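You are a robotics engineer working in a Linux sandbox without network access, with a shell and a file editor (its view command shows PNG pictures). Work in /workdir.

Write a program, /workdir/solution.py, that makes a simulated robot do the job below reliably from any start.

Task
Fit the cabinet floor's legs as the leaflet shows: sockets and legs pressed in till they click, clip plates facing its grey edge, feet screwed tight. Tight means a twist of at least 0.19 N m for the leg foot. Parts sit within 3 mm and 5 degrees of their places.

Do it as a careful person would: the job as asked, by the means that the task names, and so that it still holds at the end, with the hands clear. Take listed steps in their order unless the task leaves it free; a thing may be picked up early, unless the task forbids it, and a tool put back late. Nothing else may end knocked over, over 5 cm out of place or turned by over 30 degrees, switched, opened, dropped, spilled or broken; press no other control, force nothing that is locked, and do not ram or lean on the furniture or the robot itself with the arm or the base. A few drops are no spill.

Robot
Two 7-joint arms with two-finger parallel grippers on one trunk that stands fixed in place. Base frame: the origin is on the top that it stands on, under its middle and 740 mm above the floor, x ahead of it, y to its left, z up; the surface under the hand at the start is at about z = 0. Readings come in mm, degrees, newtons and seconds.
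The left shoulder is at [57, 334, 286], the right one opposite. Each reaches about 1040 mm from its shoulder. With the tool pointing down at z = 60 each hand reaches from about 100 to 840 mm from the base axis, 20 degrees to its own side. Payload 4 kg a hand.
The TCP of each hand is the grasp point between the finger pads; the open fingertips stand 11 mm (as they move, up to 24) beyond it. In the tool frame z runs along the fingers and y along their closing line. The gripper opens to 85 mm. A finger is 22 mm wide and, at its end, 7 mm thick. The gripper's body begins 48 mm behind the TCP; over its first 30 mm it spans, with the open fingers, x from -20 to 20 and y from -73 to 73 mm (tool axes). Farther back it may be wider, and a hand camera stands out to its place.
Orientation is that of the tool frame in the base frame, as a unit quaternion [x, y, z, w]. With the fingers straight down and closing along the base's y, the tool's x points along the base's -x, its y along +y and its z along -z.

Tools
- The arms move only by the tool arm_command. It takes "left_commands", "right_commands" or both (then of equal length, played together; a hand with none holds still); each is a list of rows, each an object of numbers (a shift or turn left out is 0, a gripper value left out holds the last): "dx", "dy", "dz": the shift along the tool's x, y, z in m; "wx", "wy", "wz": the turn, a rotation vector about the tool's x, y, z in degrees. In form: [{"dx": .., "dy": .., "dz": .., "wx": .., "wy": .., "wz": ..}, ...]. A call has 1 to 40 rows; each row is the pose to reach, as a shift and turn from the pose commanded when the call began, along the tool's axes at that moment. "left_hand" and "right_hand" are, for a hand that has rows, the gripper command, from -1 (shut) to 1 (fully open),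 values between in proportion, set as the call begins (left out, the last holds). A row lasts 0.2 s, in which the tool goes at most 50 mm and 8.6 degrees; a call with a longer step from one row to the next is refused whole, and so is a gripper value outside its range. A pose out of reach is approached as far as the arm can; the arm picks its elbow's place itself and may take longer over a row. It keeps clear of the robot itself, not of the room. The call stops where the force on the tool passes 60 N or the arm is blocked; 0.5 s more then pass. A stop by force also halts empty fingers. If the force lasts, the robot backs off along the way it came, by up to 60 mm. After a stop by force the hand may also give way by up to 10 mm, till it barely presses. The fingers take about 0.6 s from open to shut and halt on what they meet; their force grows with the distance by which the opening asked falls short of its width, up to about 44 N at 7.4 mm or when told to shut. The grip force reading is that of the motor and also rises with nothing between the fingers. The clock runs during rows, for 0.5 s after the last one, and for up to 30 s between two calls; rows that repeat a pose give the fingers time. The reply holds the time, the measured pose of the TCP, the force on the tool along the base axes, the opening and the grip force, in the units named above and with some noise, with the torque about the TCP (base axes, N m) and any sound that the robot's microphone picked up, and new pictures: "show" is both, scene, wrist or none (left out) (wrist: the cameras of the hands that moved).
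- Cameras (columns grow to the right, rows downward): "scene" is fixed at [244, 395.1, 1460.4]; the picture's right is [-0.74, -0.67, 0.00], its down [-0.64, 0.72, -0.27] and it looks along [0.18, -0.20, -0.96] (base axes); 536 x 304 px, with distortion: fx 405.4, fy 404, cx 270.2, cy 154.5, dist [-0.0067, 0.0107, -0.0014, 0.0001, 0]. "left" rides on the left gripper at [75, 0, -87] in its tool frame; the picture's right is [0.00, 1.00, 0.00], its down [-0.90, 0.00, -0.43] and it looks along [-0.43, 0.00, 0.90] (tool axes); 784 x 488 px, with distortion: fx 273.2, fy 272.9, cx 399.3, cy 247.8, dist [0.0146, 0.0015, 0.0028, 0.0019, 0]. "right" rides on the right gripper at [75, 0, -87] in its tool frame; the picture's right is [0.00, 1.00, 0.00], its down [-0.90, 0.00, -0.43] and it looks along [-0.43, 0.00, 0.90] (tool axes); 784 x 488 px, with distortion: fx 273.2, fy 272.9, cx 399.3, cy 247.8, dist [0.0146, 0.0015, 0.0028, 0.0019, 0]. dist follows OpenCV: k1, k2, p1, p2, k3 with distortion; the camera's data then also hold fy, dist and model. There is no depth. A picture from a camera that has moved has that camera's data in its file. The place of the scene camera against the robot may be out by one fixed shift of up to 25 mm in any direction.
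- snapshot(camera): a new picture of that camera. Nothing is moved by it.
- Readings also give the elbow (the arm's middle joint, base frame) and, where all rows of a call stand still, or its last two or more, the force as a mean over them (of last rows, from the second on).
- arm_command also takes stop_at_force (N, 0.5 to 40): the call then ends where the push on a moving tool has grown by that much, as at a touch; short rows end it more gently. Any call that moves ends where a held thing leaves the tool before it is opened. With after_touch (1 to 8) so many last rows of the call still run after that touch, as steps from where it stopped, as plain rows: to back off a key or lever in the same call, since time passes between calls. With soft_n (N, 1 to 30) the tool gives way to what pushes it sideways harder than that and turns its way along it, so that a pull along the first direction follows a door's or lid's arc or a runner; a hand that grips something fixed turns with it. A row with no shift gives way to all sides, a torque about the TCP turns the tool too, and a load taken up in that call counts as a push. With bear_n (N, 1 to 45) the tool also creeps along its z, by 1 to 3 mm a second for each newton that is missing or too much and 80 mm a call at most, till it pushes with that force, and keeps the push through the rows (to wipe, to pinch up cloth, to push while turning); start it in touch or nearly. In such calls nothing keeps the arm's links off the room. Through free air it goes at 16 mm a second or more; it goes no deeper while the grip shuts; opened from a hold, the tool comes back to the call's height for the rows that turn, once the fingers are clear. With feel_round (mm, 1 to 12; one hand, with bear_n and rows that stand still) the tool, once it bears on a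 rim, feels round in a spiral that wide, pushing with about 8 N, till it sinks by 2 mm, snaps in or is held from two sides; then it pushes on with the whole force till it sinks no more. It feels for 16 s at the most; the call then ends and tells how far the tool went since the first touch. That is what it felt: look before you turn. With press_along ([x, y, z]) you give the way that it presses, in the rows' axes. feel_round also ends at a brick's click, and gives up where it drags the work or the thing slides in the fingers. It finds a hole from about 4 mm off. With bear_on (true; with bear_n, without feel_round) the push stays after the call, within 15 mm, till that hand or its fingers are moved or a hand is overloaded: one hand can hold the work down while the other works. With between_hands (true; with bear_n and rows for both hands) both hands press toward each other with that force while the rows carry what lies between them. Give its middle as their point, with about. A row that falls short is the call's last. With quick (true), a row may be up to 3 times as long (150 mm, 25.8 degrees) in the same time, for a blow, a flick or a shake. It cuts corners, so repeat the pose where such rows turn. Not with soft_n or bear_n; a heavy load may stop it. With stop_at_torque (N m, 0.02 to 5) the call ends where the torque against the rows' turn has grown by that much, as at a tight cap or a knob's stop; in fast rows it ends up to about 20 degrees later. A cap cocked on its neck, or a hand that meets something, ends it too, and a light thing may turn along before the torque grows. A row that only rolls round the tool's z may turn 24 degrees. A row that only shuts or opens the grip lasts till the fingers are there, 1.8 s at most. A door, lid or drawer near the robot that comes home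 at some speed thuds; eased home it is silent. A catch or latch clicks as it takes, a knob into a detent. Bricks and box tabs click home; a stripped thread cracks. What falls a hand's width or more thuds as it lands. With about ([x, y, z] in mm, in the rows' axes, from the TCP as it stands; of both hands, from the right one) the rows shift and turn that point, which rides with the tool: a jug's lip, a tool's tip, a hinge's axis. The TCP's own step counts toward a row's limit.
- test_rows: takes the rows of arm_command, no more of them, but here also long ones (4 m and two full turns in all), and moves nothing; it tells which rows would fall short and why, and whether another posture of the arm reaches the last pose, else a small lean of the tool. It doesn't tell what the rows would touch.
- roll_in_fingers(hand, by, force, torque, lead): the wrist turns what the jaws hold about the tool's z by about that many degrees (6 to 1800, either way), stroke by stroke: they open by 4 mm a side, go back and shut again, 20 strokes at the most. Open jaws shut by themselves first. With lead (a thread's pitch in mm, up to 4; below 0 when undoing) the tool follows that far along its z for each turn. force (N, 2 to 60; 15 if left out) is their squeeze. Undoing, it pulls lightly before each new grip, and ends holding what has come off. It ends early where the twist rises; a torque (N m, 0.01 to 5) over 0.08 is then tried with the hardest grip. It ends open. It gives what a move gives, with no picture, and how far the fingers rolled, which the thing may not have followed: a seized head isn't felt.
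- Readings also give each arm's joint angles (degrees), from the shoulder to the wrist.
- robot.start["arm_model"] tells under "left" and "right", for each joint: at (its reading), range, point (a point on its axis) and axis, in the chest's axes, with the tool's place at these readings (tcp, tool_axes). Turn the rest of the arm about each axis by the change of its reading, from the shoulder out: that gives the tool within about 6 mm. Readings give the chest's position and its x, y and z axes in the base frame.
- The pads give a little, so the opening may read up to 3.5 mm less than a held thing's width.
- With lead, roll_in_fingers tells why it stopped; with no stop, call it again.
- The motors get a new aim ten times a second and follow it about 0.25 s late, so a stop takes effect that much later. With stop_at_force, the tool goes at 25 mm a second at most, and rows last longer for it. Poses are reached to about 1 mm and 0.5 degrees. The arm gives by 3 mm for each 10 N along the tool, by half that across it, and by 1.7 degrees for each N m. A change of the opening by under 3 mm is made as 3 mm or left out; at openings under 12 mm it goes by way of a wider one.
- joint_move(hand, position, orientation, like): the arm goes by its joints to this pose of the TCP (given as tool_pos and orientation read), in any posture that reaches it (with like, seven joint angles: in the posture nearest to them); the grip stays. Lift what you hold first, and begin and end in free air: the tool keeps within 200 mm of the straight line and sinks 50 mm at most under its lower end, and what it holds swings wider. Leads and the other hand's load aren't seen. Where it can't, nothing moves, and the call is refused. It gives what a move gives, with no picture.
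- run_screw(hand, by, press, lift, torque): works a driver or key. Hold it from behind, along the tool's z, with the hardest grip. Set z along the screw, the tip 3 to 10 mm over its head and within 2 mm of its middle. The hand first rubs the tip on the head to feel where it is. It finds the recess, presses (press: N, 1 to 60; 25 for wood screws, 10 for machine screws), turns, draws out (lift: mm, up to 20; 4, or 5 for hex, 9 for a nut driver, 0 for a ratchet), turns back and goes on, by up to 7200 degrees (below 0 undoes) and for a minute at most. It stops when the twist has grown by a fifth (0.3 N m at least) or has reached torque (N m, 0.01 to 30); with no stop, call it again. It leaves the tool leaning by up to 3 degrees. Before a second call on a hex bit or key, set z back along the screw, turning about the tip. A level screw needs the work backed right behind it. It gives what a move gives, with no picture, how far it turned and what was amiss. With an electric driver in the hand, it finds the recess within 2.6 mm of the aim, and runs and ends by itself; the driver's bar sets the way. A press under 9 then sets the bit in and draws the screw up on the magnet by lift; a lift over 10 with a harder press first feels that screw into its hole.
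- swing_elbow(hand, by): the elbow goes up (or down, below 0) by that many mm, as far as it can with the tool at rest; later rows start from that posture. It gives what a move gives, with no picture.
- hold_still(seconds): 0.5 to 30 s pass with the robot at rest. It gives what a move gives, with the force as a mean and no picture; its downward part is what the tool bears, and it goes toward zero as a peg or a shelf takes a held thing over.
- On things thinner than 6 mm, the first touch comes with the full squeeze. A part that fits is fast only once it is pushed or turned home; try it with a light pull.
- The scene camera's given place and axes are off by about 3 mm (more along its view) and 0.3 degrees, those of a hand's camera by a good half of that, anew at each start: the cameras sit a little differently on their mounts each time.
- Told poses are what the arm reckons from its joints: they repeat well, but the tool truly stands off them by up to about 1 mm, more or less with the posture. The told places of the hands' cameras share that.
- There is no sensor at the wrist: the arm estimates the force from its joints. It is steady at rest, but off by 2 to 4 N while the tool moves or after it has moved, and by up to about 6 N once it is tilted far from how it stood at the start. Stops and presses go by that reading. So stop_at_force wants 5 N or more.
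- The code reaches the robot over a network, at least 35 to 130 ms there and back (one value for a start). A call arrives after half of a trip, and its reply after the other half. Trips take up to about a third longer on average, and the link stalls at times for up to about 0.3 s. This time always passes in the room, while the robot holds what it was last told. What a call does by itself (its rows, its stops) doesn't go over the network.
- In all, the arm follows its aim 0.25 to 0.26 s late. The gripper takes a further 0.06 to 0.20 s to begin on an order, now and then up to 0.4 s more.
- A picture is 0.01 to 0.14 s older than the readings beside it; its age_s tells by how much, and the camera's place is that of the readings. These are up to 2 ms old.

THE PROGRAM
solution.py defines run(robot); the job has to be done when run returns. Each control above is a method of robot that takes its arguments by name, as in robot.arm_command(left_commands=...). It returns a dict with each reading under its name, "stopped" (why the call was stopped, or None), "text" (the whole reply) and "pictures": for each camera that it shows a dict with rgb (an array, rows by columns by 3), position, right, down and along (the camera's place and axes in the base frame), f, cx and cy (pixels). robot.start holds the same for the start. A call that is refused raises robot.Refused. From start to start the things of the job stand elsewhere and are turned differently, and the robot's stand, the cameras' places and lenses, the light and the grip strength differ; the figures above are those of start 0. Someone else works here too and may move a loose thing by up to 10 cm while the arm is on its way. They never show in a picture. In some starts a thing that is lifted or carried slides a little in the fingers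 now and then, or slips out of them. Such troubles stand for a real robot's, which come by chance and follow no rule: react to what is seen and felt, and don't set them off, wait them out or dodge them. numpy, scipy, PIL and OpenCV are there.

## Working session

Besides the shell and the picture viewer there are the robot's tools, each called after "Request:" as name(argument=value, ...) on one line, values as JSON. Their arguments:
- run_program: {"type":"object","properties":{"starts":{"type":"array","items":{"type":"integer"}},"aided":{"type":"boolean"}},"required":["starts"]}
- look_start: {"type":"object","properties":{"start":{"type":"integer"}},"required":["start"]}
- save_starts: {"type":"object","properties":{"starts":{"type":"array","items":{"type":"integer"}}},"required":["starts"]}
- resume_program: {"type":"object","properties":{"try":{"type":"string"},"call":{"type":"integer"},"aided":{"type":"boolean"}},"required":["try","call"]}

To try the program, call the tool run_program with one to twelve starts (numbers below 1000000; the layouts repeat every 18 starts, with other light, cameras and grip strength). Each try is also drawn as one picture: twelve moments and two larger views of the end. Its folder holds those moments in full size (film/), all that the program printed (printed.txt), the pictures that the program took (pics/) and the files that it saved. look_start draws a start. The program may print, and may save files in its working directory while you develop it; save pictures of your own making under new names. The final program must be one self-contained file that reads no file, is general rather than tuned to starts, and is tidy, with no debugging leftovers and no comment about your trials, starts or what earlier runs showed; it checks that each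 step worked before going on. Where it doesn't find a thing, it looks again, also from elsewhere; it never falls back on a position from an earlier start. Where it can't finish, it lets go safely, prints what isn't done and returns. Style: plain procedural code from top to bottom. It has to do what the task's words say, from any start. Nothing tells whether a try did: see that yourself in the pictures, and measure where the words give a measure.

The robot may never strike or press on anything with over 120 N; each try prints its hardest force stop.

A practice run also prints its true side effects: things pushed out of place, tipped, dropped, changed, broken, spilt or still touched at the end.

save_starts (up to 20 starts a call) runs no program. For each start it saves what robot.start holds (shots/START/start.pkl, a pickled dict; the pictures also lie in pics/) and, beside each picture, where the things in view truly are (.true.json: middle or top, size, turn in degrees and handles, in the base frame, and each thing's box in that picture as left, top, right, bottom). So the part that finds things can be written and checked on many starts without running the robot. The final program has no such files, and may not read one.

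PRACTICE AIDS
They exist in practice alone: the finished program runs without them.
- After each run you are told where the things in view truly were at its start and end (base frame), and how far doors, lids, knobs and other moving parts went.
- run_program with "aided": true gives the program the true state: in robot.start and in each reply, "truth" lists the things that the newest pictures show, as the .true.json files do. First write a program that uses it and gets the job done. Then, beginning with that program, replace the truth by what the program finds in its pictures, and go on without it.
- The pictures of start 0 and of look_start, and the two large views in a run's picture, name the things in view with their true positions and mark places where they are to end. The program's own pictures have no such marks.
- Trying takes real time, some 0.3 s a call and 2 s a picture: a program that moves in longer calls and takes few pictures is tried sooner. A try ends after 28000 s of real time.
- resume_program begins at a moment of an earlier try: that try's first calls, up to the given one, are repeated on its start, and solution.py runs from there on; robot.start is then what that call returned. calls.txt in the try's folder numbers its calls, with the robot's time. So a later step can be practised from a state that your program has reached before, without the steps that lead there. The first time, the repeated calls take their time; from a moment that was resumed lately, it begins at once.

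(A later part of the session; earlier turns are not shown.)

View /workdir/tmp/m0.png

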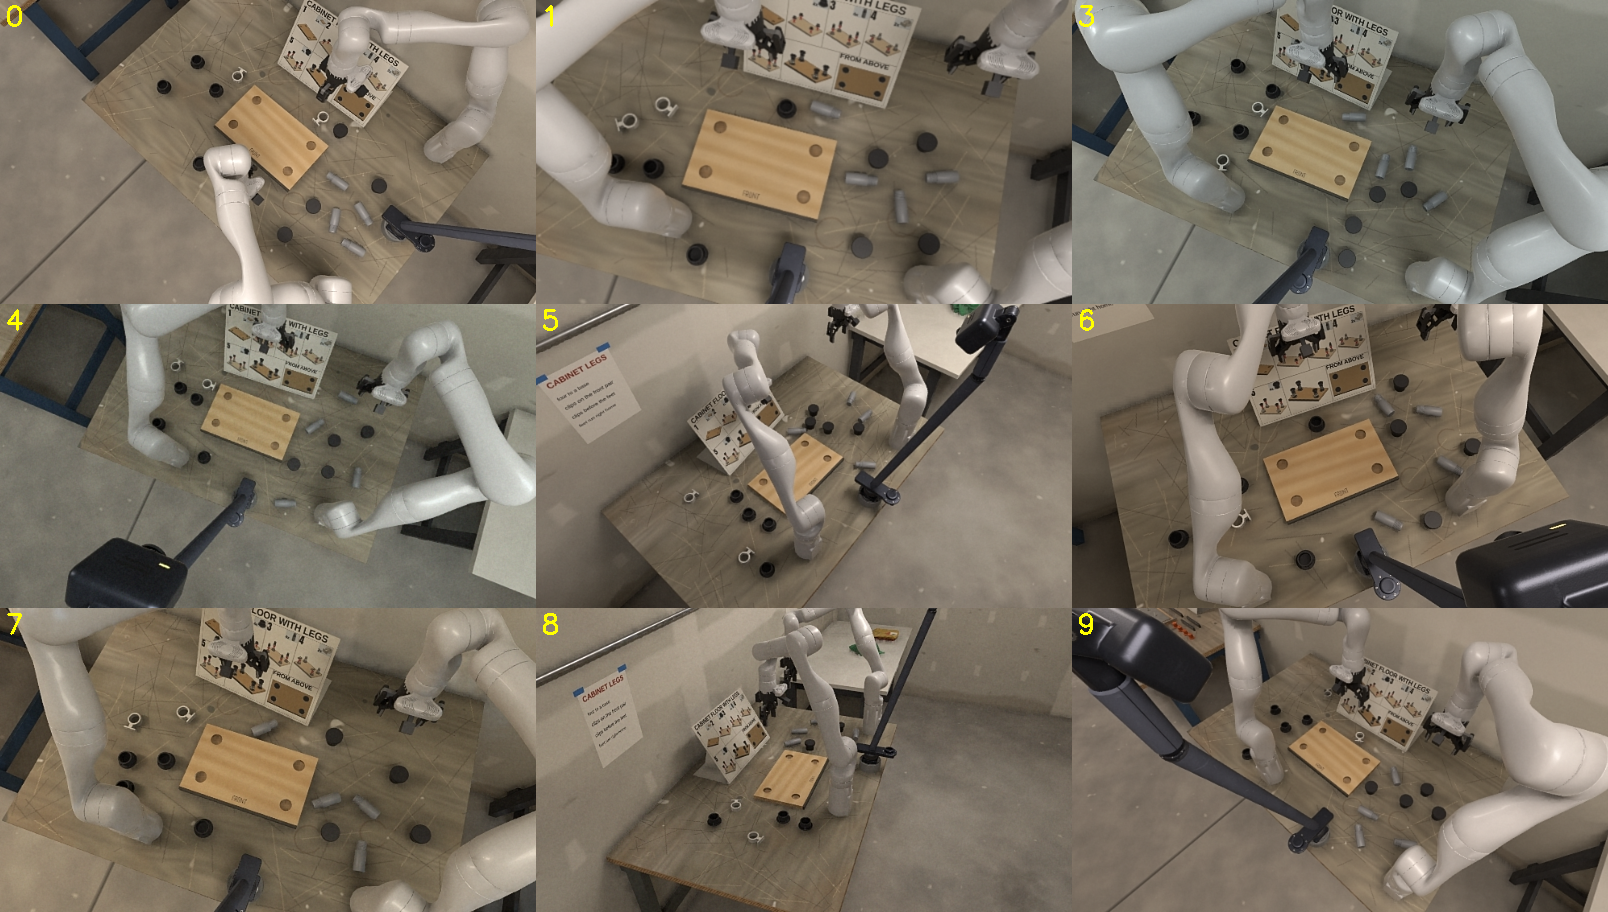

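View /workdir/tmp/m1.png

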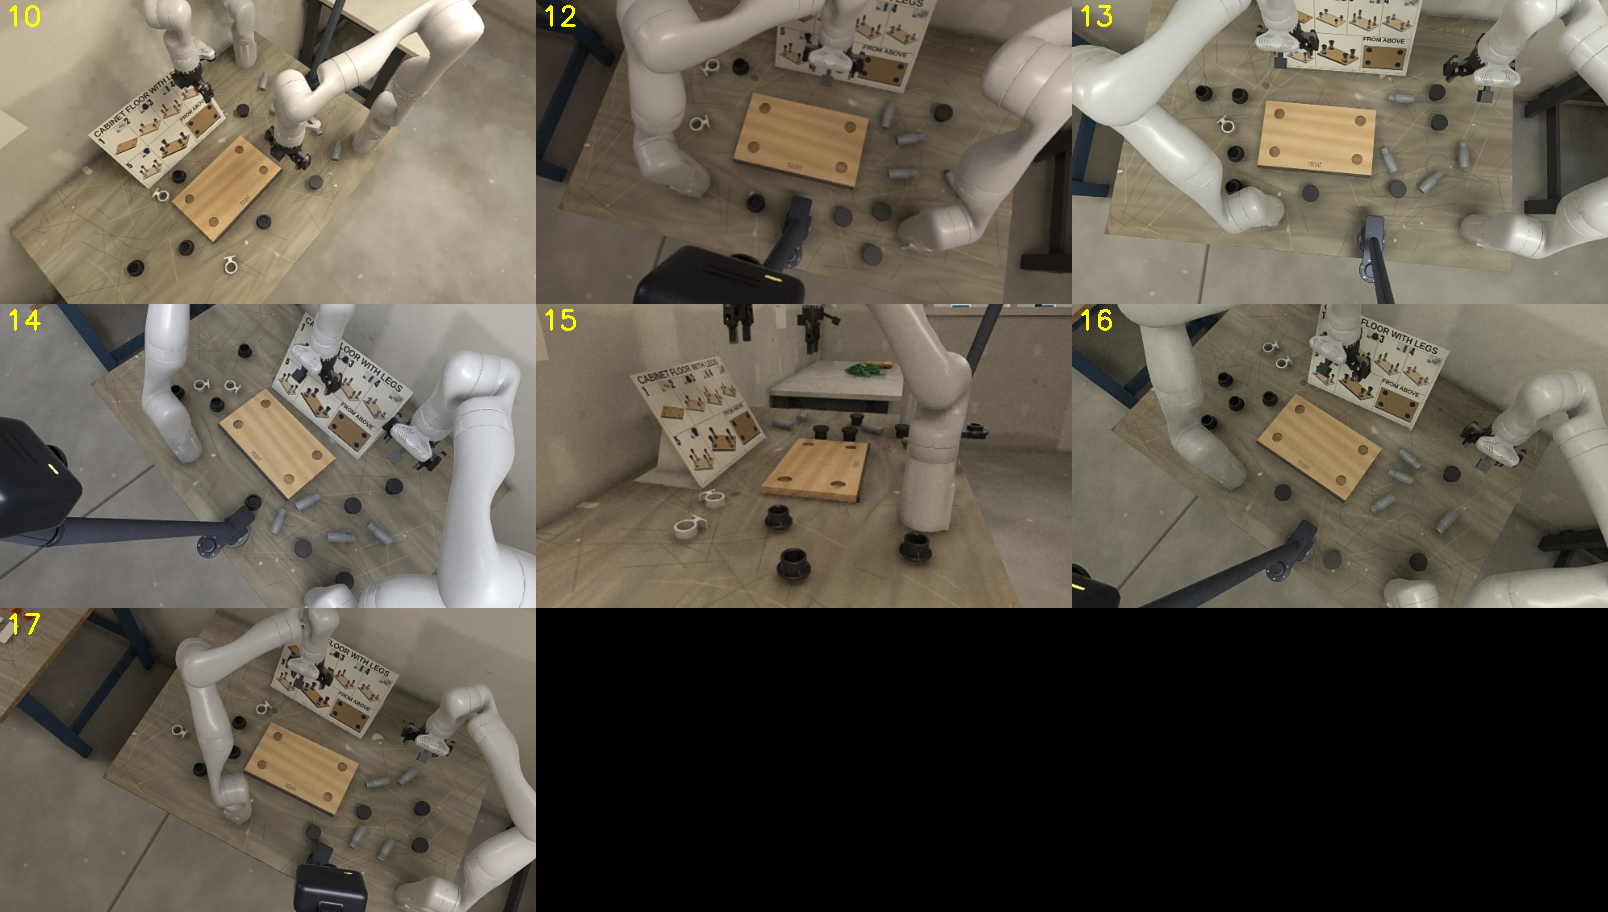

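Request:
look_start(start=1)

```text
time: 0.0
left_tool_pos: [422.1, 182.6, 325.8]
left_orientation: [0.0, 1.0, 0.0, 0.0]
left_ft_force: [0.0, 0.0, 0.0]
left_wrist_torque: [0.0, 0.0, 0.0]
left_finger_gap: 85.2
left_grip_force: 0.1
left_joint angles: [-6.8, 14.7, -37.3, 89.3, 9.0, 79.1, 148.6]
left_elbow: [160.9, 349.0, 693.8]
right_tool_pos: [474.3, -266.6, 344.1]
right_orientation: [0.0, 1.0, 0.0, 0.0]
right_ft_force: [0.0, 0.0, 0.0]
right_wrist_torque: [0.0, 0.0, 0.0]
right_finger_gap: 85.2
right_grip_force: 0.1
right_joint angles: [-35.1, 30.5, -73.8, 80.9, 29.2, 89.8, 143.6]
right_elbow: [225.2, -458.0, 651.9]
chest position: [0.0, 0.0, 285.9]
chest axes: [[1.0, 0.0, 0.0], [0.0, 1.0, 0.0], [0.0, 0.0, 1.0]]
pictures: runs/002_start1/pics/000_scene.png, runs/002_start1/pics/000_right.png, runs/002_start1/pics/000_left.png
```

```bash
cd /workdir; python3 - <<'E'
import pickle,cv2,numpy as np
ims=[]
for s in (1,7,12,16):
    d=pickle.load(open(f'shots/{s}/start.pkl','rb'))
    ims.append(np.hstack([d['pictures'][c]['rgb'] for c in ('left','right')]))
cv2.imwrite('tmp/a.png',np.vstack(ims[:2])[...,::-1])
cv2.imwrite('tmp/b.png',np.vstack(ims[2:])[...,::-1])
E
cat shots/1/pics/000_left.true.json
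```

```text
{"time_s": 0.0, "things": [{"name": "toe kick clip", "centre": [352.0, 455.0, 9.0], "size": [42.0, 57.0, 18.0], "yaw": -18.0, "tilt": 0, "foot_top_z": [0.0, 18.0], "box": [573, 96, 632, 139]}, {"name": "toe kick clip", "centre": [280.0, 541.0, 9.0], "size": [42.0, 57.0, 18.0], "yaw": -144.0, "tilt": 0, "foot_top_z": [0.0, 18.0], "box": [666, 15, 738, 80]}, {"name": "leg socket", "centre": [173.0, 425.0, 18.0], "size": [56.0, 56.0, 36.0], "yaw": -14.0, "tilt": 0, "foot_top_z": [0.0, 37.0]}, {"name": "cabinet leg", "centre": [283.0, -122.0, 16.0], "size": [32.0, 32.0, 84.0], "yaw": -82.0, "tilt": 90, "foot_top_z": [0.0, 32.0], "box": [98, 33, 188, 76]}, {"name": "leg foot", "centre": [160.0, -321.0, 21.0], "size": [54.0, 54.0, 41.0], "yaw": -59.0, "tilt": 0, "foot_top_z": [0.0, 41.0]}, {"name": "leg socket", "centre": [160.0, 532.0, 18.0], "size": [56.0, 56.0, 36.0], "yaw": 30.0, "tilt": 0, "foot_top_z": [0.0, 37.0]}, {"name": "cabinet leg", "centre": [451.0, 16.0, 16.0], "size": [32.0, 32.0, 84.0], "yaw": -96.0, "tilt": 90, "foot_top_z": [0.0, 32.0], "box": [252, 183, 317, 209]}, {"name": "leg foot", "centre": [109.0, -160.0, 21.0], "size": [54.0, 54.0, 41.0], "yaw": -123.0, "tilt": 0, "foot_top_z": [0.0, 41.0]}, {"name": "leg socket", "centre": [428.0, 123.0, 18.0], "size": [56.0, 56.0, 36.0], "yaw": 137.0, "tilt": 0, "foot_top_z": [0.0, 37.0], "box": [338, 159, 377, 198]}, {"name": "cabinet leg", "centre": [343.0, -328.0, 16.0], "size": [32.0, 32.0, 84.0], "yaw": 108.0, "tilt": 90, "foot_top_z": [0.0, 32.0], "box": [-10, 87, 39, 132]}, {"name": "leg foot", "centre": [423.0, -269.0, 21.0], "size": [54.0, 54.0, 41.0], "yaw": 161.0, "tilt": 0, "foot_top_z": [0.0, 41.0], "box": [34, 156, 105, 198]}, {"name": "leg socket", "centre": [-12.0, 241.0, 18.0], "size":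 [56.0, 56.0, 36.0], "yaw": 29.0, "tilt": 0, "foot_top_z": [0.0, 37.0]}, {"name": "cabinet leg", "centre": [237.0, -238.0, 16.0], "size": [32.0, 32.0, 84.0], "yaw": 17.0, "tilt": 90, "foot_top_z": [0.0, 32.0], "box": [-14, -8, 65, 54]}, {"name": "leg foot", "centre": [345.0, -152.0, 21.0], "size": [54.0, 54.0, 41.0], "yaw": -32.0, "tilt": 0, "foot_top_z": [0.0, 41.0], "box": [98, 88, 167, 138]}, {"name": "leaflet", "centre": [603.0, 63.0, 133.0], "size": [420.0, 193.0, 265.0], "yaw": -92.0, "tilt": 0, "foot_top_z": [0.0, 265.0], "box": [82, 224, 486, 476]}, {"name": "cabinet floor", "centre": [257.0, 150.0, 10.0], "size": [370.0, 228.0, 20.0], "yaw": -90.0, "tilt": 0, "foot_top_z": [0.0, 20.0], "box": [201, -2, 537, 136]}]}
```

View /workdir/tmp/a.png

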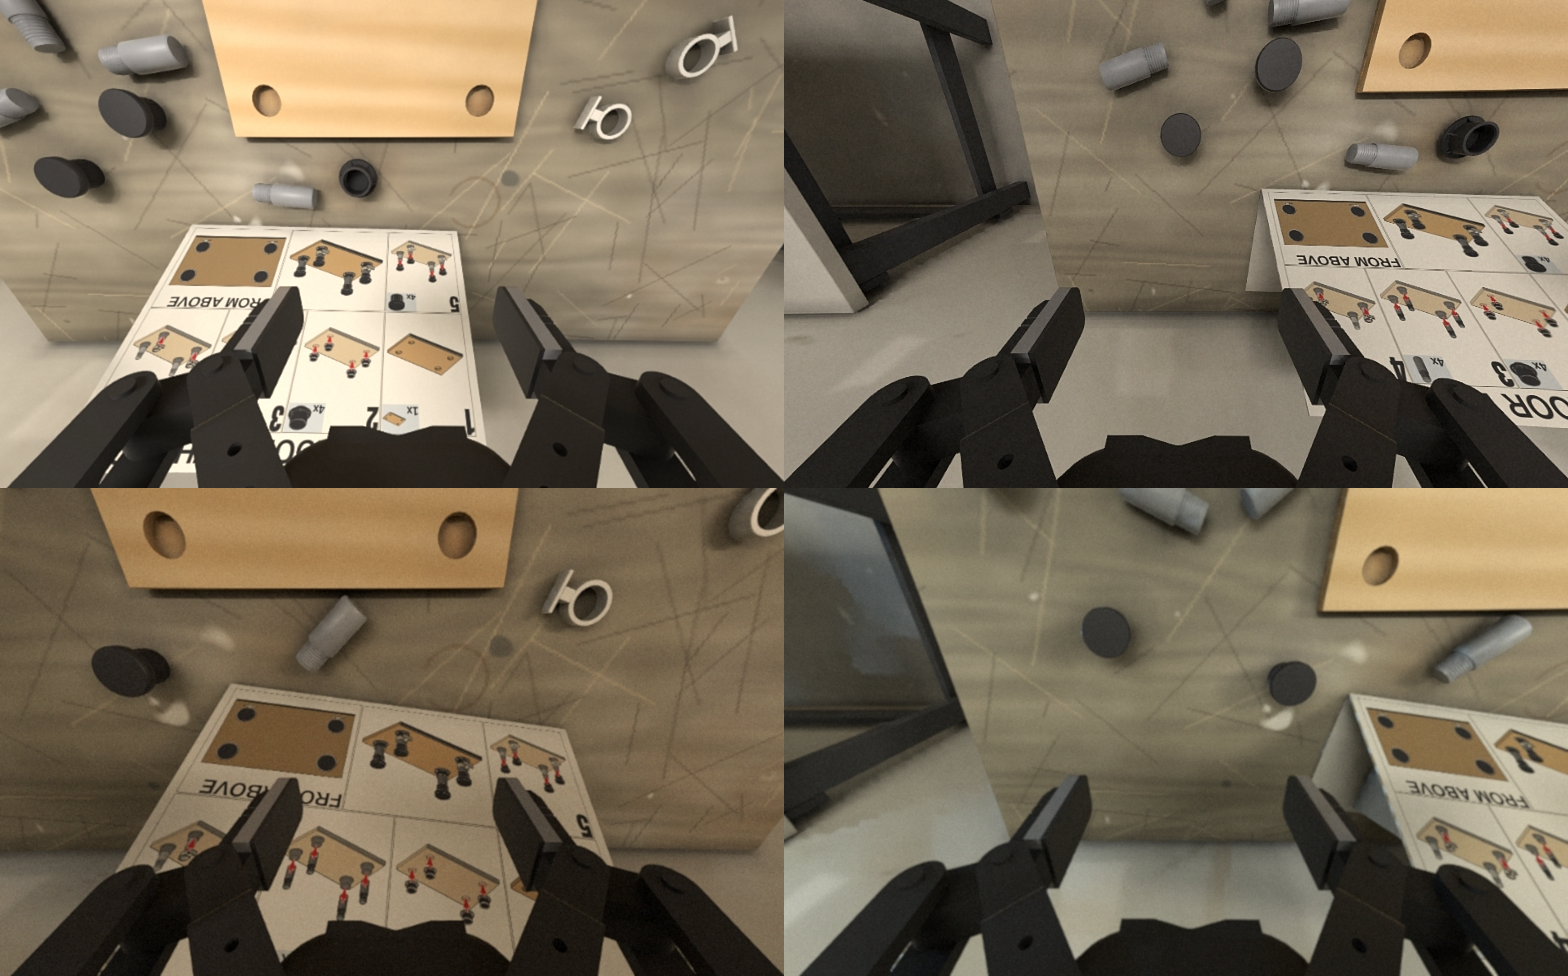

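View /workdir/runs/002_start1/pics/000_scene.png

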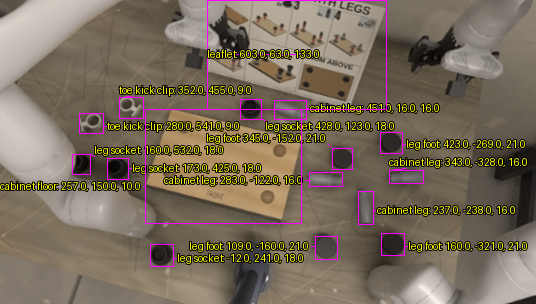

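```bash
cd /workdir; ls -R runs | head -30; python3 - <<'E'
import pickle,cv2,numpy as np
for s in (1,7,12,16):
    d=pickle.load(open(f'shots/{s}/start.pkl','rb'))
    print(d['arm_model'])
    break
E
```

```text
runs:
002_start1

runs/002_start1:
pics

runs/002_start1/pics:
000_left.json
000_left.png
000_right.json
000_right.png
000_scene.json
000_scene.png
{'left': {'at': [-6.81, 14.69, -37.33, 89.25, 9.01, 79.07, 148.65], 'range': [[-175.0, 175.0], [-126.0, 126.0], [-175.0, 175.0], [2.0, 145.0], [-175.0, 175.0], [-117.0, 117.0], [-175.0, 175.0]], 'point': [[60.0, 330.0, -128.3], [59.4, 335.3, 0.0], [111.6, 348.0, 203.5], [161.5, 348.8, 408.0], [333.2, 237.0, 369.6], [422.0, 182.8, 349.6], [422.0, 182.6, 182.1]], 'axis': [[0.0, 0.0, -1.0], [-0.1186, 0.9929, 0.0], [0.2518, 0.0301, 0.9673], [0.4881, 0.8591, -0.1538], [0.8389, -0.5104, -0.189], [0.5198, 0.8543, 0.0], [0.0005, -0.0003, -1.0]], 'slides': [False, False, False, False, False, False, False], 'tcp': [422.0, 182.5, 40.1], 'tool_axes': [[-1.0, -0.0006, -0.0005], [-0.0006, 1.0, -0.0003], [0.0005, -0.0003, -1.0]]}, 'right': {'at': [-35.09, 30.49, -73.83, 80.92, 29.22, 89.79, 143.56], 'range': [[-175.0, 175.0], [-126.0, 126.0], [-175.0, 175.0], [2.0, 145.0], [-175.0, 175.0], [-117.0, 117.0], [-175.0, 175.0]], 'point': [[60.0, -330.0, -128.3], [56.9, -334.4, 0.0], [140.6, -401.0, 181.3], [224.6, -457.8, 365.7], [389.0, -329.6, 368.1], [474.1, -266.5, 367.7], [474.2, -266.5, 200.3]], 'axis': [[0.0, 0.0, 1.0], [0.5748, 0.8183, 0.0], [-0.4152, 0.2916, -0.8617], [-0.5172, 0.7036, 0.4873], [-0.8045, -0.5939, 0.0035], [-0.5939, 0.8045, -0.001], [-0.0007, 0.0008, 1.0]], 'slides': [False, False, False, False, False, False, False], 'tcp': [474.3, -266.6, 58.2], 'tool_axes': [[-1.0, 0.0, -0.0007], [0.0, 1.0, -0.0008], [0.0007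, -0.0008, -1.0]]}}
```

```bash
cd /workdir; cat > solution.py <<'E'
import numpy as np, pickle
from scipy.spatial.transform import Rotation as Rot

def look(robot, hand, cam, target, up):
    along=np.array(target,float)-cam; along/=np.linalg.norm(along)
    right=np.cross(along,up); right/=np.linalg.norm(right)
    down=np.cross(along,right)
    C=np.array([right,down,along]).T
    Ct=np.array([[0,1,0],[-0.9018,0,-0.4323],[-0.4323,0,0.9018]]).T
    R=C@Ct.T
    p=cam-R@np.array([75,0,-87.])
    try:
        r=robot.joint_move(hand=hand,position=list(p),orientation=list(Rot.from_matrix(R).as_quat()))
        print(r['text'])
    except robot.Refused as e:
        print('refused',e); return
    s=robot.snapshot(camera=hand)
    print(s.keys(), s['text'])

def run(robot):
    print([a for a in dir(robot) if not a.startswith('_')])
    print(robot.start.get('truth'))
    A=np.array
    look(robot,'left',A([400,150,270.]),[590,150,215],[0,0,-1])
    look(robot,'left',A([400,0,270.]),[590,0,215],[0,0,-1])
    look(robot,'left',A([370,0,190.]),[560,0,130],[0,0,-1])
    look(robot,'left',A([370,150,190.]),[560,150,130],[0,0,-1])
E
```

```text
(no output)
```

Request:
run_program(starts=[1], aided=true)

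```text
start 1: the program ran to its end; ended at 11 s after 8 calls; force stops 0; side effects: none; picture: runs/003_start1/film.png
truly, at the start (base frame, mm): toe kick clip middle [352.0, 455.0, 9.0], turned -18.0 degrees; toe kick clip middle [280.0, 541.0, 9.0], turned -144.0 degrees; leg socket middle [173.0, 425.0, 18.0], turned -14.0 degrees; cabinet leg middle [283.0, -122.0, 16.0], turned -82.0 degrees; leg foot middle [160.0, -321.0, 21.0], turned -59.0 degrees; leg socket middle [160.0, 532.0, 18.0], turned 30.0 degrees; cabinet leg middle [451.0, 16.0, 16.0], turned -96.0 degrees; leg foot middle [109.0, -160.0, 21.0], turned -123.0 degrees; leg socket middle [428.0, 123.0, 18.0], turned 137.0 degrees; cabinet leg middle [343.0, -328.0, 16.0], turned 108.0 degrees; leg foot middle [423.0, -269.0, 21.0], turned 161.0 degrees; leg socket middle [-12.0, 241.0, 18.0], turned 29.0 degrees; cabinet leg middle [237.0, -238.0, 16.0], turned 17.0 degrees; leg foot middle [345.0, -152.0, 21.0], turned -32.0 degrees; leaflet middle [603.0, 63.0, 133.0], turned -92.0 degrees; cabinet floor middle [257.0, 150.0, 10.0], turned -90.0 degrees
truly, at the end (base frame, mm): leg socket middle [173.0, 425.0, 18.0], turned -14.0 degrees; cabinet leg middle [283.0, -122.0, 16.0], turned -82.0 degrees; leg foot middle [160.0, -321.0, 21.0], turned -59.0 degrees; cabinet leg middle [451.0, 16.0, 16.0], turned -96.0 degrees; leg foot middle [109.0, -160.0, 21.0], turned -123.0 degrees; leg socket middle [428.0, 123.0, 18.0], turned 137.0 degrees; cabinet leg middle [343.0, -328.0, 16.0], turned 108.0 degrees; leg foot middle [423.0, -269.0, 21.0], turned 161.0 degrees; leg socket middle [-12.0, 241.0, 18.0], turned 29.0 degrees; cabinet leg middle [237.0, -238.0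, 16.0], turned 17.0 degrees; leg foot middle [345.0, -152.0, 21.0], turned -32.0 degrees; leaflet middle [603.0, 63.0, 133.0], turned -92.0 degrees; cabinet floor middle [257.0, 150.0, 10.0], turned -90.0 degrees
[225.2, -458.0, 651.9]
chest position: [0.0, 0.0, 285.9]
chest axes: [[1.0, 0.0, 0.0], [0.0, 1.0, 0.0], [0.0, 0.0, 1.0]]
dict_keys(['stopped', 'text', 'taken', 'truth', 'pictures']) taken
time: 6.5
left_tool_pos: [514.7, -0.3, 267.8]
left_orientation: [0.0, 0.913, 0.0, 0.408]
left_ft_force: [0.4, 0.4, 0.0]
left_wrist_torque: [0.04, 0.0, -0.16]
left_finger_gap: 85.2
left_grip_force: 0.0
left_joint angles: [60.7, 22.0, 6.7, 108.0, 66.2, 39.1, 74.9]
left_elbow: [141.7, 195.1, 675.8]
right_tool_pos: [474.2, -266.8, 344.0]
right_orientation: [0.0, 1.0, 0.0, 0.0]
right_ft_force: [-0.1, 0.0, 0.1]
right_wrist_torque: [-0.01, -0.03, -0.01]
right_finger_gap: 85.2
right_grip_force: 0.1
right_joint angles: [-35.1, 30.5, -73.8, 80.9, 29.2, 89.8, 143.6]
right_elbow: [225.2, -458.0, 651.9]
chest position: [0.0, 0.0, 285.9]
chest axes: [[1.0, -0.0001, 0.0], [0.0001, 1.0, 0.0], [0.0, 0.0, 1.0]]
dict_keys(['stopped', 'text', 'taken', 'truth', 'pictures']) taken
time: 8.4
left_tool_pos: [484.7, -0.2, 185.1]
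left_orientation: [-0.002, 0.917, -0.001, 0.399]
left_ft_force: [0.9, -0.6, 0.1]
left_wrist_torque: [0.12, -0.02, 0.05]
left_finger_gap: 85.2
left_grip_force: 0.0
left_joint angles: [65.5, 29.0, 9.1, 116.1, 80.2, 34.8, 52.0]
left_elbow: [150.0, 146.0, 652.9]
right_tool_pos: [474.3, -266.6, 344.1]
right_orientation: [0.0, 1.0, 0.0, 0.0]
right_ft_force: [-0.2, 0.1, 0.0]
right_wrist_torque: [-0.02, -0.03, 0.0]
right_finger_gap: 85.2
right_grip_force: 0.1
right_joint angles: [-35.1, 30.5, -73.8, 80.9, 29.2, 89.8, 143.6]
right_elbow: [225.2, -458.0, 651.9]
chest position: [0.0, 0.0, 285.9]
chest axes: [[1.0, 0.0, 0.0], [0.0, 1.0, 0.0], [0.0, 0.0, 1.0]]
dict_keys(['stopped', 'text', 'taken', 'truth', 'pictures']) taken
time: 10.8
left_tool_pos: [484.8, 149.9, 185.4]
left_orientation: [0.001, 0.917, 0.002, 0.398]
left_ft_force: [1.1, -0.3, -0.1]
left_wrist_torque: [0.19, -0.11, -0.22]
left_finger_gap: 85.2
left_grip_force: 0.0
left_joint angles: [36.0, 19.7, -7.7, 136.0, 111.4, 35.0, 33.7]
left_elbow: [176.8, 252.2, 682.1]
right_tool_pos: [474.3, -266.6, 344.1]
right_orientation: [0.0, 1.0, 0.0, 0.0]
right_ft_force: [0.0, 0.1, -0.1]
right_wrist_torque: [-0.02, -0.01, 0.0]
right_finger_gap: 85.2
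right_grip_force: 0.0
right_joint angles: [-35.1, 30.5, -73.8, 80.9, 29.2, 89.8, 143.6]
right_elbow: [225.2, -458.0, 651.9]
chest position: [0.0, 0.0, 285.9]
chest axes: [[1.0, 0.0, 0.0], [0.0, 1.0, 0.0], [0.0, 0.0, 1.0]]
dict_keys(['stopped', 'text', 'taken', 'truth', 'pictures']) taken
```

```bash
cd /workdir; ls -R runs/003_start1; head -c 3500 runs/003_start1/printed.txt; cat runs/003_start1/calls.txt; python3 - <<'E'
import cv2,glob,numpy as np
f=sorted(glob.glob('runs/003_start1/pics/*left.png'))
print(f)
ims=[cv2.imread(x)[::-1,::-1] for x in f[-4:]]
cv2.imwrite('tmp/a.png',np.vstack([np.hstack(ims[:2]),np.hstack(ims[2:])]))
E
```

```text
runs/003_start1:
calls.txt
film
film.png
pics
printed.txt
solution.py

runs/003_start1/film:
00_0s.png
01_0s.png
02_0s.png
03_6s.png
04_6s.png
05_6s.png
06_6s.png
07_6s.png
08_6s.png
09_11s.png
10_11s.png
11_11s.png

runs/003_start1/pics:
000_left.json
000_left.png
000_right.json
000_right.png
000_scene.json
000_scene.png
002_left.json
002_left.png
005_left.json
005_left.png
007_left.json
007_left.png
009_left.json
009_left.png
['Refused', 'start']
[{'name': 'toe kick clip', 'centre': [352.0, 455.0, 9.0], 'size': [42.0, 57.0, 18.0], 'yaw': -18.0, 'tilt': 0, 'foot_top_z': [0.0, 18.0]}, {'name': 'toe kick clip', 'centre': [280.0, 541.0, 9.0], 'size': [42.0, 57.0, 18.0], 'yaw': -144.0, 'tilt': 0, 'foot_top_z': [0.0, 18.0]}, {'name': 'leg socket', 'centre': [173.0, 425.0, 18.0], 'size': [56.0, 56.0, 36.0], 'yaw': -14.0, 'tilt': 0, 'foot_top_z': [0.0, 37.0]}, {'name': 'cabinet leg', 'centre': [283.0, -122.0, 16.0], 'size': [32.0, 32.0, 84.0], 'yaw': -82.0, 'tilt': 90, 'foot_top_z': [0.0, 32.0]}, {'name': 'leg foot', 'centre': [160.0, -321.0, 21.0], 'size': [54.0, 54.0, 41.0], 'yaw': -59.0, 'tilt': 0, 'foot_top_z': [0.0, 41.0]}, {'name':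 'leg socket', 'centre': [160.0, 532.0, 18.0], 'size': [56.0, 56.0, 36.0], 'yaw': 30.0, 'tilt': 0, 'foot_top_z': [0.0, 37.0]}, {'name': 'cabinet leg', 'centre': [451.0, 16.0, 16.0], 'size': [32.0, 32.0, 84.0], 'yaw': -96.0, 'tilt': 90, 'foot_top_z': [0.0, 32.0]}, {'name': 'leg foot', 'centre': [109.0, -160.0, 21.0], 'size': [54.0, 54.0, 41.0], 'yaw': -123.0, 'tilt': 0, 'foot_top_z': [0.0, 41.0]}, {'name': 'leg socket', 'centre': [428.0, 123.0, 18.0], 'size': [56.0, 56.0, 36.0], 'yaw': 137.0, 'tilt': 0, 'foot_top_z': [0.0, 37.0]}, {'name': 'cabinet leg', 'centre': [343.0, -328.0, 16.0], 'size': [32.0, 32.0, 84.0], 'yaw': 108.0, 'tilt': 90, 'foot_top_z': [0.0, 32.0]}, {'name': 'leg foot', 'centre': [423.0, -269.0, 21.0], 'size': [54.0, 54.0, 41.0], 'yaw': 161.0, 'tilt': 0, 'foot_top_z': [0.0, 41.0]}, {'name': 'leg socket', 'centre': [-12.0, 241.0, 18.0], 'size': [56.0, 56.0, 36.0], 'yaw': 29.0, 'tilt': 0, 'foot_top_z': [0.0, 37.0]}, {'name': 'cabinet leg', 'centre': [237.0, -238.0, 16.0], 'size': [32.0, 32.0, 84.0], 'yaw': 17.0, 'tilt': 90, 'foot_top_z': [0.0, 32.0]}, {'name': 'leg foot', 'centre': [345.0, -152.0, 21.0], 'size': [54.0, 54.0, 41.0], 'yaw': -32.0, 'tilt': 0, 'foot_top_z': [0.0, 41.0]}, {'name': 'leaflet', 'centre': [603.0, 63.0, 133.0], 'size': [420.0, 193.0, 265.0], 'yaw': -92.0, 'tilt': 0, 'foot_top_z': [0.0, 265.0]}, {'name': 'cabinet floor', 'centre': [257.0, 150.0, 10.0], 'size': [370.0, 228.0, 20.0], 'yaw': -90.0, 'tilt': 0, 'foot_top_z': [0.0, 20.0]}]
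time: 4.8
left_tool_pos: [514.5, 150.2, 267.5]
left_orientation: [-0.001, 0.912, 0.0, 0.41]
left_ft_force: [0.4, -1.1, 0.4]
left_wrist_torque: [0.16, 0.0, -0.02]
left_finger_gap: 85.2
left_grip_force: 0.0
left_joint angles: [50.7, 9.4, 13.5, 127.2, 84.6, 25.5, 67.3]
left_elbow: [109.0, 278.9, 701.0]
right_tool_pos: [474.3, -266.6, 344.1]
right_orientation: [0.0, 1.0, 0.0, 0.0]
right_ft_force: [-0.1, 0.0, 0.1]
right_wrist_torque: [-0.03, -0.03, 0.0]
right_finger_gap: 85.2
right_grip_force: 0.2
right_joint angles: [-35.1, 30.5, -73.8, 80.9, 29.2, 89.8, 143.6]
right_elbow: [225.2, -458.0, 651.9]
chest position: [0.0, 0.0, 285.9]
chest axes: [[1.0, 0.0, 0.0], [0.0, 1.0, 0.0], [0.0, 0.0, 1.0]]
dict_keys(['stopped', 'text', 'taken', 'truth', 'pictures']) taken
time: 6.5
left_tool_pos: [514.7, -0.3, 267.8]
left_orientation: [0.0, 0.913, 0.0, 0.408]
left_ft_force: [0.4, 0.4, 0.0]
left_wrist_torque: [0.04, 0.0, -0.16]
left_finger_gap: 85.2
left_grip_force: 0.0
left_joint angles: [60.7, 22.0, 6.7, 108.0, 66.2, 39.1, 74.9]
left_elbow: [141.7, 195.1, 675.8]
right_tool_pos: [474.2, -266.8, 344.0]
right_orientation: [0.0, 1.0, 0.0, 0.0]
right_ft_force: [-0.1, 0.0, 0.1]
right_wrist_torque: [-0.01, -0.03, -0.01]
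right_finger_gap: 85.2
right_grip_force: 0.1
right_joint angles: [-35.11 4.8 s joint_move
2 4.8 s snapshot
3 6.5 s joint_move
4 6.5 s snapshot
5 8.4 s joint_move
6 8.5 s snapshot
7 10.8 s joint_move
8 10.9 s snapshot
['runs/003_start1/pics/000_left.png', 'runs/003_start1/pics/002_left.png', 'runs/003_start1/pics/005_left.png', 'runs/003_start1/pics/007_left.png', 'runs/003_start1/pics/009_left.png']
```

View /workdir/tmp/a.png

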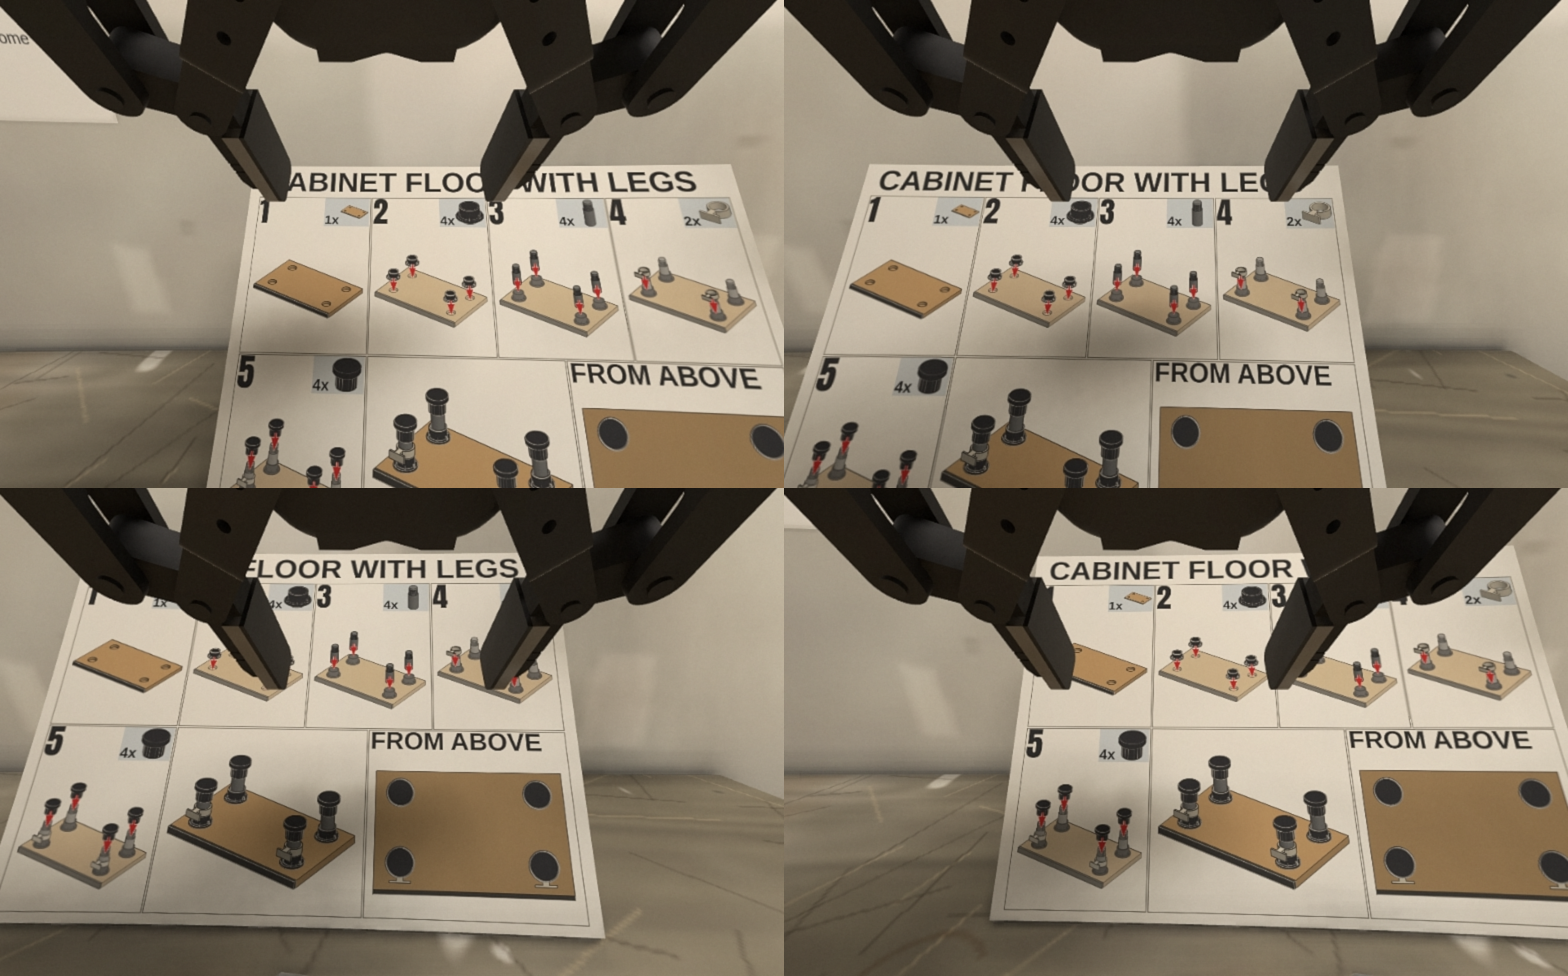

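```bash
cd /workdir; cat > solution.py <<'E'
import numpy as np, pickle
from scipy.spatial.transform import Rotation as Rot

def look(robot, hand, cam, target, up, pitch=0):
    along=np.array(target,float)-cam; along/=np.linalg.norm(along)
    right=np.cross(along,up); right/=np.linalg.norm(right)
    down=np.cross(along,right)
    C=np.array([right,down,along]).T@Rot.from_euler('x',pitch,degrees=True).as_matrix()
    Ct=np.array([[0,1,0],[-0.9018,0,-0.4323],[-0.4323,0,0.9018]]).T
    R=C@Ct.T
    p=cam-R@np.array([75,0,-87.])
    try:
        r=robot.joint_move(hand=hand,position=list(p),orientation=list(Rot.from_matrix(R).as_quat()))
        print(r[hand+'_tool_pos'],r['stopped'])
    except robot.Refused as e:
        print('refused',e); return
    s=robot.snapshot(camera=hand)

def run(robot):
    A=np.array
    look(robot,'left',A([400,150,250.]),[590,150,215],[0,0,-1])
    look(robot,'left',A([430,70,110.]),[540,70,70],[0,0,-1])
    look(robot,'left',A([440,-40,190.]),[580,-40,170],[0,0,-1],-10)
    look(robot,'left',A([440,70,190.]),[580,70,170],[0,0,-1],-10)
    look(robot,'left',A([300,300,250.]),[500,300,100],[0,0,-1])
    # socket from the side
    look(robot,'left',A([350,123,70.]),[428,123,18],[0,0,-1],-45)
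    look(robot,'left',A([380,123,120.]),[428,123,18],[0,0,-1],-20)
    look(robot,'left',A([420,16,120.]),[451,16,18],[0,0,-1],-20)
    look(robot,'left',A([300,300,250.]),[500,300,100],[0,0,-1])
    look(robot,'left',A([270,455,60.]),[352,455,9],[0,0,-1],-45)
    look(robot,'left',A([340,455,130.]),[352,455,9],[0,0,-1],-20)
    look(robot,'right',A([330,-269,250.]),[423,-269,21],[0,0,-1],-20)
    look(robot,'right',A([330,-269,50.]),[423,-269,21],[0,0,-1],-50)
E
sed -i 's/    # socket from the side//' solution.py
python3 - <<'E'
import numpy as np
from scipy.spatial.transform import Rotation as Rot
def f(cam,target,pitch):
    cam=np.array(cam,float)
    along=np.array(target,float)-cam; along/=np.linalg.norm(along)
    right=np.cross(along,[0,0,-1]); right/=np.linalg.norm(right)
    down=np.cross(along,right)
    C=np.array([right,down,along]).T@Rot.from_euler('x',pitch,degrees=True).as_matrix()
    Ct=np.array([[0,1,0],[-0.9018,0,-0.4323],[-0.4323,0,0.9018]]).T
    R=C@Ct.T
    p=cam-R@np.array([75,0,-87.]); print(p.round(),R[:,2].round(2))
f([430,70,110.],[540,70,70],0)
f([440,-40,190.],[580,-40,170],-10)
f([350,123,70.],[428,123,18],-45)
f([380,123,120.],[428,123,18],-20)
f([420,16,120.],[451,16,18],-20)
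f([270,455,60.],[352,455,9],-45)
f([340,455,130.],[352,455,9],-20)
f([330,-269,50.],[423,-269,21],-50)
E
```

```text
[544.  70. 100.] [ 0.7   0.   -0.71]
[550. -40. 224.] [ 0.92  0.   -0.4 ]
[453. 123. 121.] [ 0.97  0.   -0.25]
[480. 123.  63.] [ 0.34  0.   -0.94]
[511.  16.  49.] [ 0.2   0.   -0.98]
[371. 455. 114.] [ 0.98  0.   -0.22]
[415. 455.  43.] [ 0.  0. -1.]
[ 407. -269.  135.] [0.99 0.   0.12]
```

```bash
cd /workdir; mkdir -p dev; cat > dev/exp_base.py <<'E'
import numpy as np, pickle
from scipy.spatial.transform import Rotation as Rot
A=np.array
last={}
def T_of(p,R):
    T=np.eye(4);T[:3,:3]=R;T[:3,3]=p;return T
def cur(hand):
    return T_of(last[hand+'_tool_pos'],Rot.from_quat(last[hand+'_orientation']).as_matrix())
def down(p,yaw=0,tilt=0):
    return T_of(p,(Rot.from_euler('z',yaw,degrees=True)*Rot.from_euler('y',180+tilt,degrees=True)).as_matrix())
def note(r,hand,tag=''):
    last.update(r)
    extra=[l for l in r['text'].split('\n') if not l.startswith(('left_','right_','chest','time'))]
    print(tag,r['time'],r[hand+'_tool_pos'],'F',r[hand+'_ft_force'],'T',r[hand+'_wrist_torque'],'gap',r[hand+'_finger_gap'],r[hand+'_grip_force'],r['stopped'],extra,[k for k in r if not k.startswith(('left_','right_','chest','time','text','stopped','truth','pictures'))])
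    return r
def line(robot,hand,T,step=40,astep=8,tag='line',hold=0,**kw):
    D=np.linalg.inv(cur(hand))@T
    d=D[:3,3];w=Rot.from_matrix(D[:3,:3]).as_rotvec(degrees=True)
    n=int(max(1,np.ceil(np.linalg.norm(d)/step),np.ceil(np.linalg.norm(w)/astep)))
    rows=[dict(zip(('dx','dy','dz','wx','wy','wz'),[float(v) for v in np.r_[d/1000,w]*min(k,n)/n])) for k in range(1,n+1+hold)]
    return note(robot.arm_command(**{hand+'_commands':rows},**kw),hand,tag)
def rel(robot,hand,d,**kw):
    T=cur(hand);T[:3,3]+=d
    return line(robot,hand,T,**kw)
def grip(robot,hand,v):
    return note(robot.arm_command(**{hand+'_commands':[{}],hand+'_hand':v}),hand,'grip')
def jm(robot,hand,T,**kw):
    return note(robot.joint_move(hand=hand,position=[float(v) for v in T[:3,3]],orientation=[float(v) for v in Rot.from_matrix(T[:3,:3]).as_quat()],**kw),hand,'jm')
def snap(robot,c):
    return robot.snapshot(camera=c)
def truth(r,name=None):
    for t in r['truth']:
        if name is None or name in t['name']: print('   ',t)
E
cat > dev/e1.py <<'E'
def run(robot):
    last.update(robot.start)
    # right camera looks along +y at (300, 130, 250)
    R=A([[0,0,1.],[1,0,0],[0,1,0]]).T
    jm(robot,'right',T_of([300,60,175],R))
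    for p,yaw,z in (([173,425],90,30),([352,455],-18+90,12)):
        pass
    jm(robot,'left',down([428,123,150],0)); snap(robot,'left')
    line(robot,'left',down([428,123,80],0)); snap(robot,'left')
    line(robot,'left',down([428,123,45],0))
    grip(robot,'left',-1); snap(robot,'left')
    line(robot,'left',down([428,123,300],0)); snap(robot,'left')
    line(robot,'left',down([300,130,300],90));
    line(robot,'left',down([300,130,275],90)); snap(robot,'right')
    line(robot,'left',down([300,130,310],90)); snap(robot,'right')
    line(robot,'left',down([428,200,310],0))
    line(robot,'left',down([428,123,150],0))
    line(robot,'left',down([428,123,45],0))
    grip(robot,'left',1)
    line(robot,'left',down([428,123,150],0))
    line(robot,'left',down([352,455,150],-18));snap(robot,'left')
    line(robot,'left',down([352,455,60],-18));snap(robot,'left')
    line(robot,'left',down([352,455,60],72));snap(robot,'left')
    line(robot,'left',down([352,455,60],162));snap(robot,'left')
    grip(robot,'left',-1); snap(robot,'left');snap(robot,'scene')
E
cat dev/exp_base.py dev/e1.py > solution.py
sed -i 's/jm(robot,.right.,T_of(\[300,60,175\],R))/jm(robot,"right",T_of([300,0,175],R))/; s/^    line(robot,.left.,down(\[300,130,275\],90)); snap(robot,.right.)/    line(robot,"left",down([300,130,275],90)); line(robot,"right",T_of([300,110,175],R)); snap(robot,"right")/; s/^    line(robot,.left.,down(\[428,200,310\],0))/    line(robot,"right",T_of([300,-50,175],R)); line(robot,"left",down([428,200,310],0))/' solution.py
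```

```text
(no output)
```

Request:
run_program(starts=[1], aided=true)

```text
start 1: the program ran to its end; ended at 50 s after 33 calls; force stops 0; side effects: none; picture: runs/004_start1/film.png
truly, at the start (base frame, mm): toe kick clip middle [352.0, 455.0, 9.0], turned -18.0 degrees; toe kick clip middle [280.0, 541.0, 9.0], turned -144.0 degrees; leg socket middle [173.0, 425.0, 18.0], turned -14.0 degrees; cabinet leg middle [283.0, -122.0, 16.0], turned -82.0 degrees; leg foot middle [160.0, -321.0, 21.0], turned -59.0 degrees; leg socket middle [160.0, 532.0, 18.0], turned 30.0 degrees; cabinet leg middle [451.0, 16.0, 16.0], turned -96.0 degrees; leg foot middle [109.0, -160.0, 21.0], turned -123.0 degrees; leg socket middle [428.0, 123.0, 18.0], turned 137.0 degrees; cabinet leg middle [343.0, -328.0, 16.0], turned 108.0 degrees; leg foot middle [423.0, -269.0, 21.0], turned 161.0 degrees; leg socket middle [-12.0, 241.0, 18.0], turned 29.0 degrees; cabinet leg middle [237.0, -238.0, 16.0], turned 17.0 degrees; leg foot middle [345.0, -152.0, 21.0], turned -32.0 degrees; leaflet middle [603.0, 63.0, 133.0], turned -92.0 degrees; cabinet floor middle [257.0, 150.0, 10.0], turned -90.0 degrees
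truly, at the end (base frame, mm): toe kick clip middle [352.0, 455.0, 9.0], turned -18.0 degrees; toe kick clip middle [280.0, 541.0, 9.0], turned -144.0 degrees; leg socket middle [173.0, 425.0, 18.0], turned -14.0 degrees; cabinet leg middle [283.0, -122.0, 16.0], turned -82.0 degrees; leg foot middle [160.0, -321.0, 21.0], turned -59.0 degrees; leg socket middle [160.0, 532.0, 18.0], turned 30.0 degrees; cabinet leg middle [451.0, 16.0, 16.0], turned -96.0 degrees; leg foot middle [109.0, -160.0, 21.0], turned -123.0 degrees; leg socket middle [429.0, 123.0, 18.0], turned 137.0 degrees; cabinet leg middle [343.0, -328.0, 16.0], turned 108.0 degrees; leg foot middle [423.0, -269.0, 21.0], turned 161.0 degrees; leg socket middle [-12.0, 241.0, 18.0], turned 29.0 degrees; cabinet leg middle [237.0, -238.0, 16.0], turned 17.0 degrees; cabinet floor middle [257.0, 150.0, 10.0], turned -90.0 degrees; leaflet middle [603.0, 63.0, 133.0], turned -92.0 degrees
310.4] F [0.2, -1.8, -0.7] T [0.17, -0.15, -0.04] gap 40.8 44.3 None ["left joints allow a turn about the tool's z of: [120.0, -220.0]"] ["left joints allow a turn about the tool's z of"]
line 30.5 [300.2, -51.0, 175.4] F [-4.0, 4.1, 2.5] T [-0.09, 0.36, -0.2] gap 85.2 0.0 None ["right joints allow a turn about the tool's z of: [10.0, -360.0]"] ["right joints allow a turn about the tool's z of"]
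line 33.6 [428.0, 200.2, 310.3] F [-0.1, -1.5, -0.9] T [0.15, -0.28, 0.05] gap 40.8 45.2 None ["left joints allow a turn about the tool's z of: [80.0, -340.0]"] ["left joints allow a turn about the tool's z of"]
line 35.3 [427.6, 121.6, 149.3] F [0.5, -1.5, -0.8] T [0.17, -0.13, 0.16] gap 40.8 44.7 None ["left joints allow a turn about the tool's z of: [90.0, -360.0]"] ["left joints allow a turn about the tool's z of"]
line 36.4 [428.9, 123.2, 45.7] F [0.9, -1.6, 0.8] T [0.14, -0.05, -0.03] gap 40.8 44.6 None ["left joints allow a turn about the tool's z of: [80.0, -360.0]"] ["left joints allow a turn about the tool's z of"]
grip 37.6 [428.6, 123.4, 45.5] F [0.5, -1.8, -0.9] T [0.15, -0.07, -0.02] gap 84.7 0.0 None ["left joints allow a turn about the tool's z of: [80.0, -360.0]"] ["left joints allow a turn about the tool's z of"]
line 38.7 [427.8, 123.4, 150.9] F [0.7, -0.8, 0.3] T [0.11, -0.15, 0.09] gap 84.7 0.1 None ["left joints allow a turn about the tool's z of: [90.0, -360.0]"] ["left joints allow a turn about the tool's z of"]
line 41.4 [351.1, 455.1, 148.0] F [-0.1, -1.5, -0.4] T [0.18, -0.22, 0.1] gap 84.7 0.1 None ["left joints allow a turn about the tool's z of: [40.0, -360.0]"] ["left joints allow a turn about the tool's z of"]
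line 42.6 [352.0, 453.8, 60.6] F [0.3, -0.8, -1.0] T [0.04, -0.22, 0.08] gap 84.7 0.1 None ["left joints allow a turn about the tool's z of: [30.0, -360.0]"] ["left joints allow a turn about the tool's z of"]
line 45.6 [352.2, 456.5, 59.9] F [-0.2, -1.5, -0.4] T [0.08, -0.15, 0.05] gap 84.7 0.1 None ["left joints allow a turn about the tool's z of: [120.0, -360.0]"] ["left joints allow a turn about the tool's z of"]
line 48.7 [351.8, 454.2, 60.1] F [0.7, -0.5, -0.6] T [-0.02, 0.0, 0.13] gap 84.7 0.1 None ["left joints allow a turn about the tool's z of: [210.0, -290.0]"] ["left joints allow a turn about the tool's z of"]
grip 50.3 [351.7, 454.1, 60.0] F [0.7, -0.5, -0.7] T [-0.03, 0.02, 0.12] gap 0.0 31.5 None ["left joints allow a turn about the tool's z of: [210.0, -290.0]"] ["left joints allow a turn about the tool's z of"]
```

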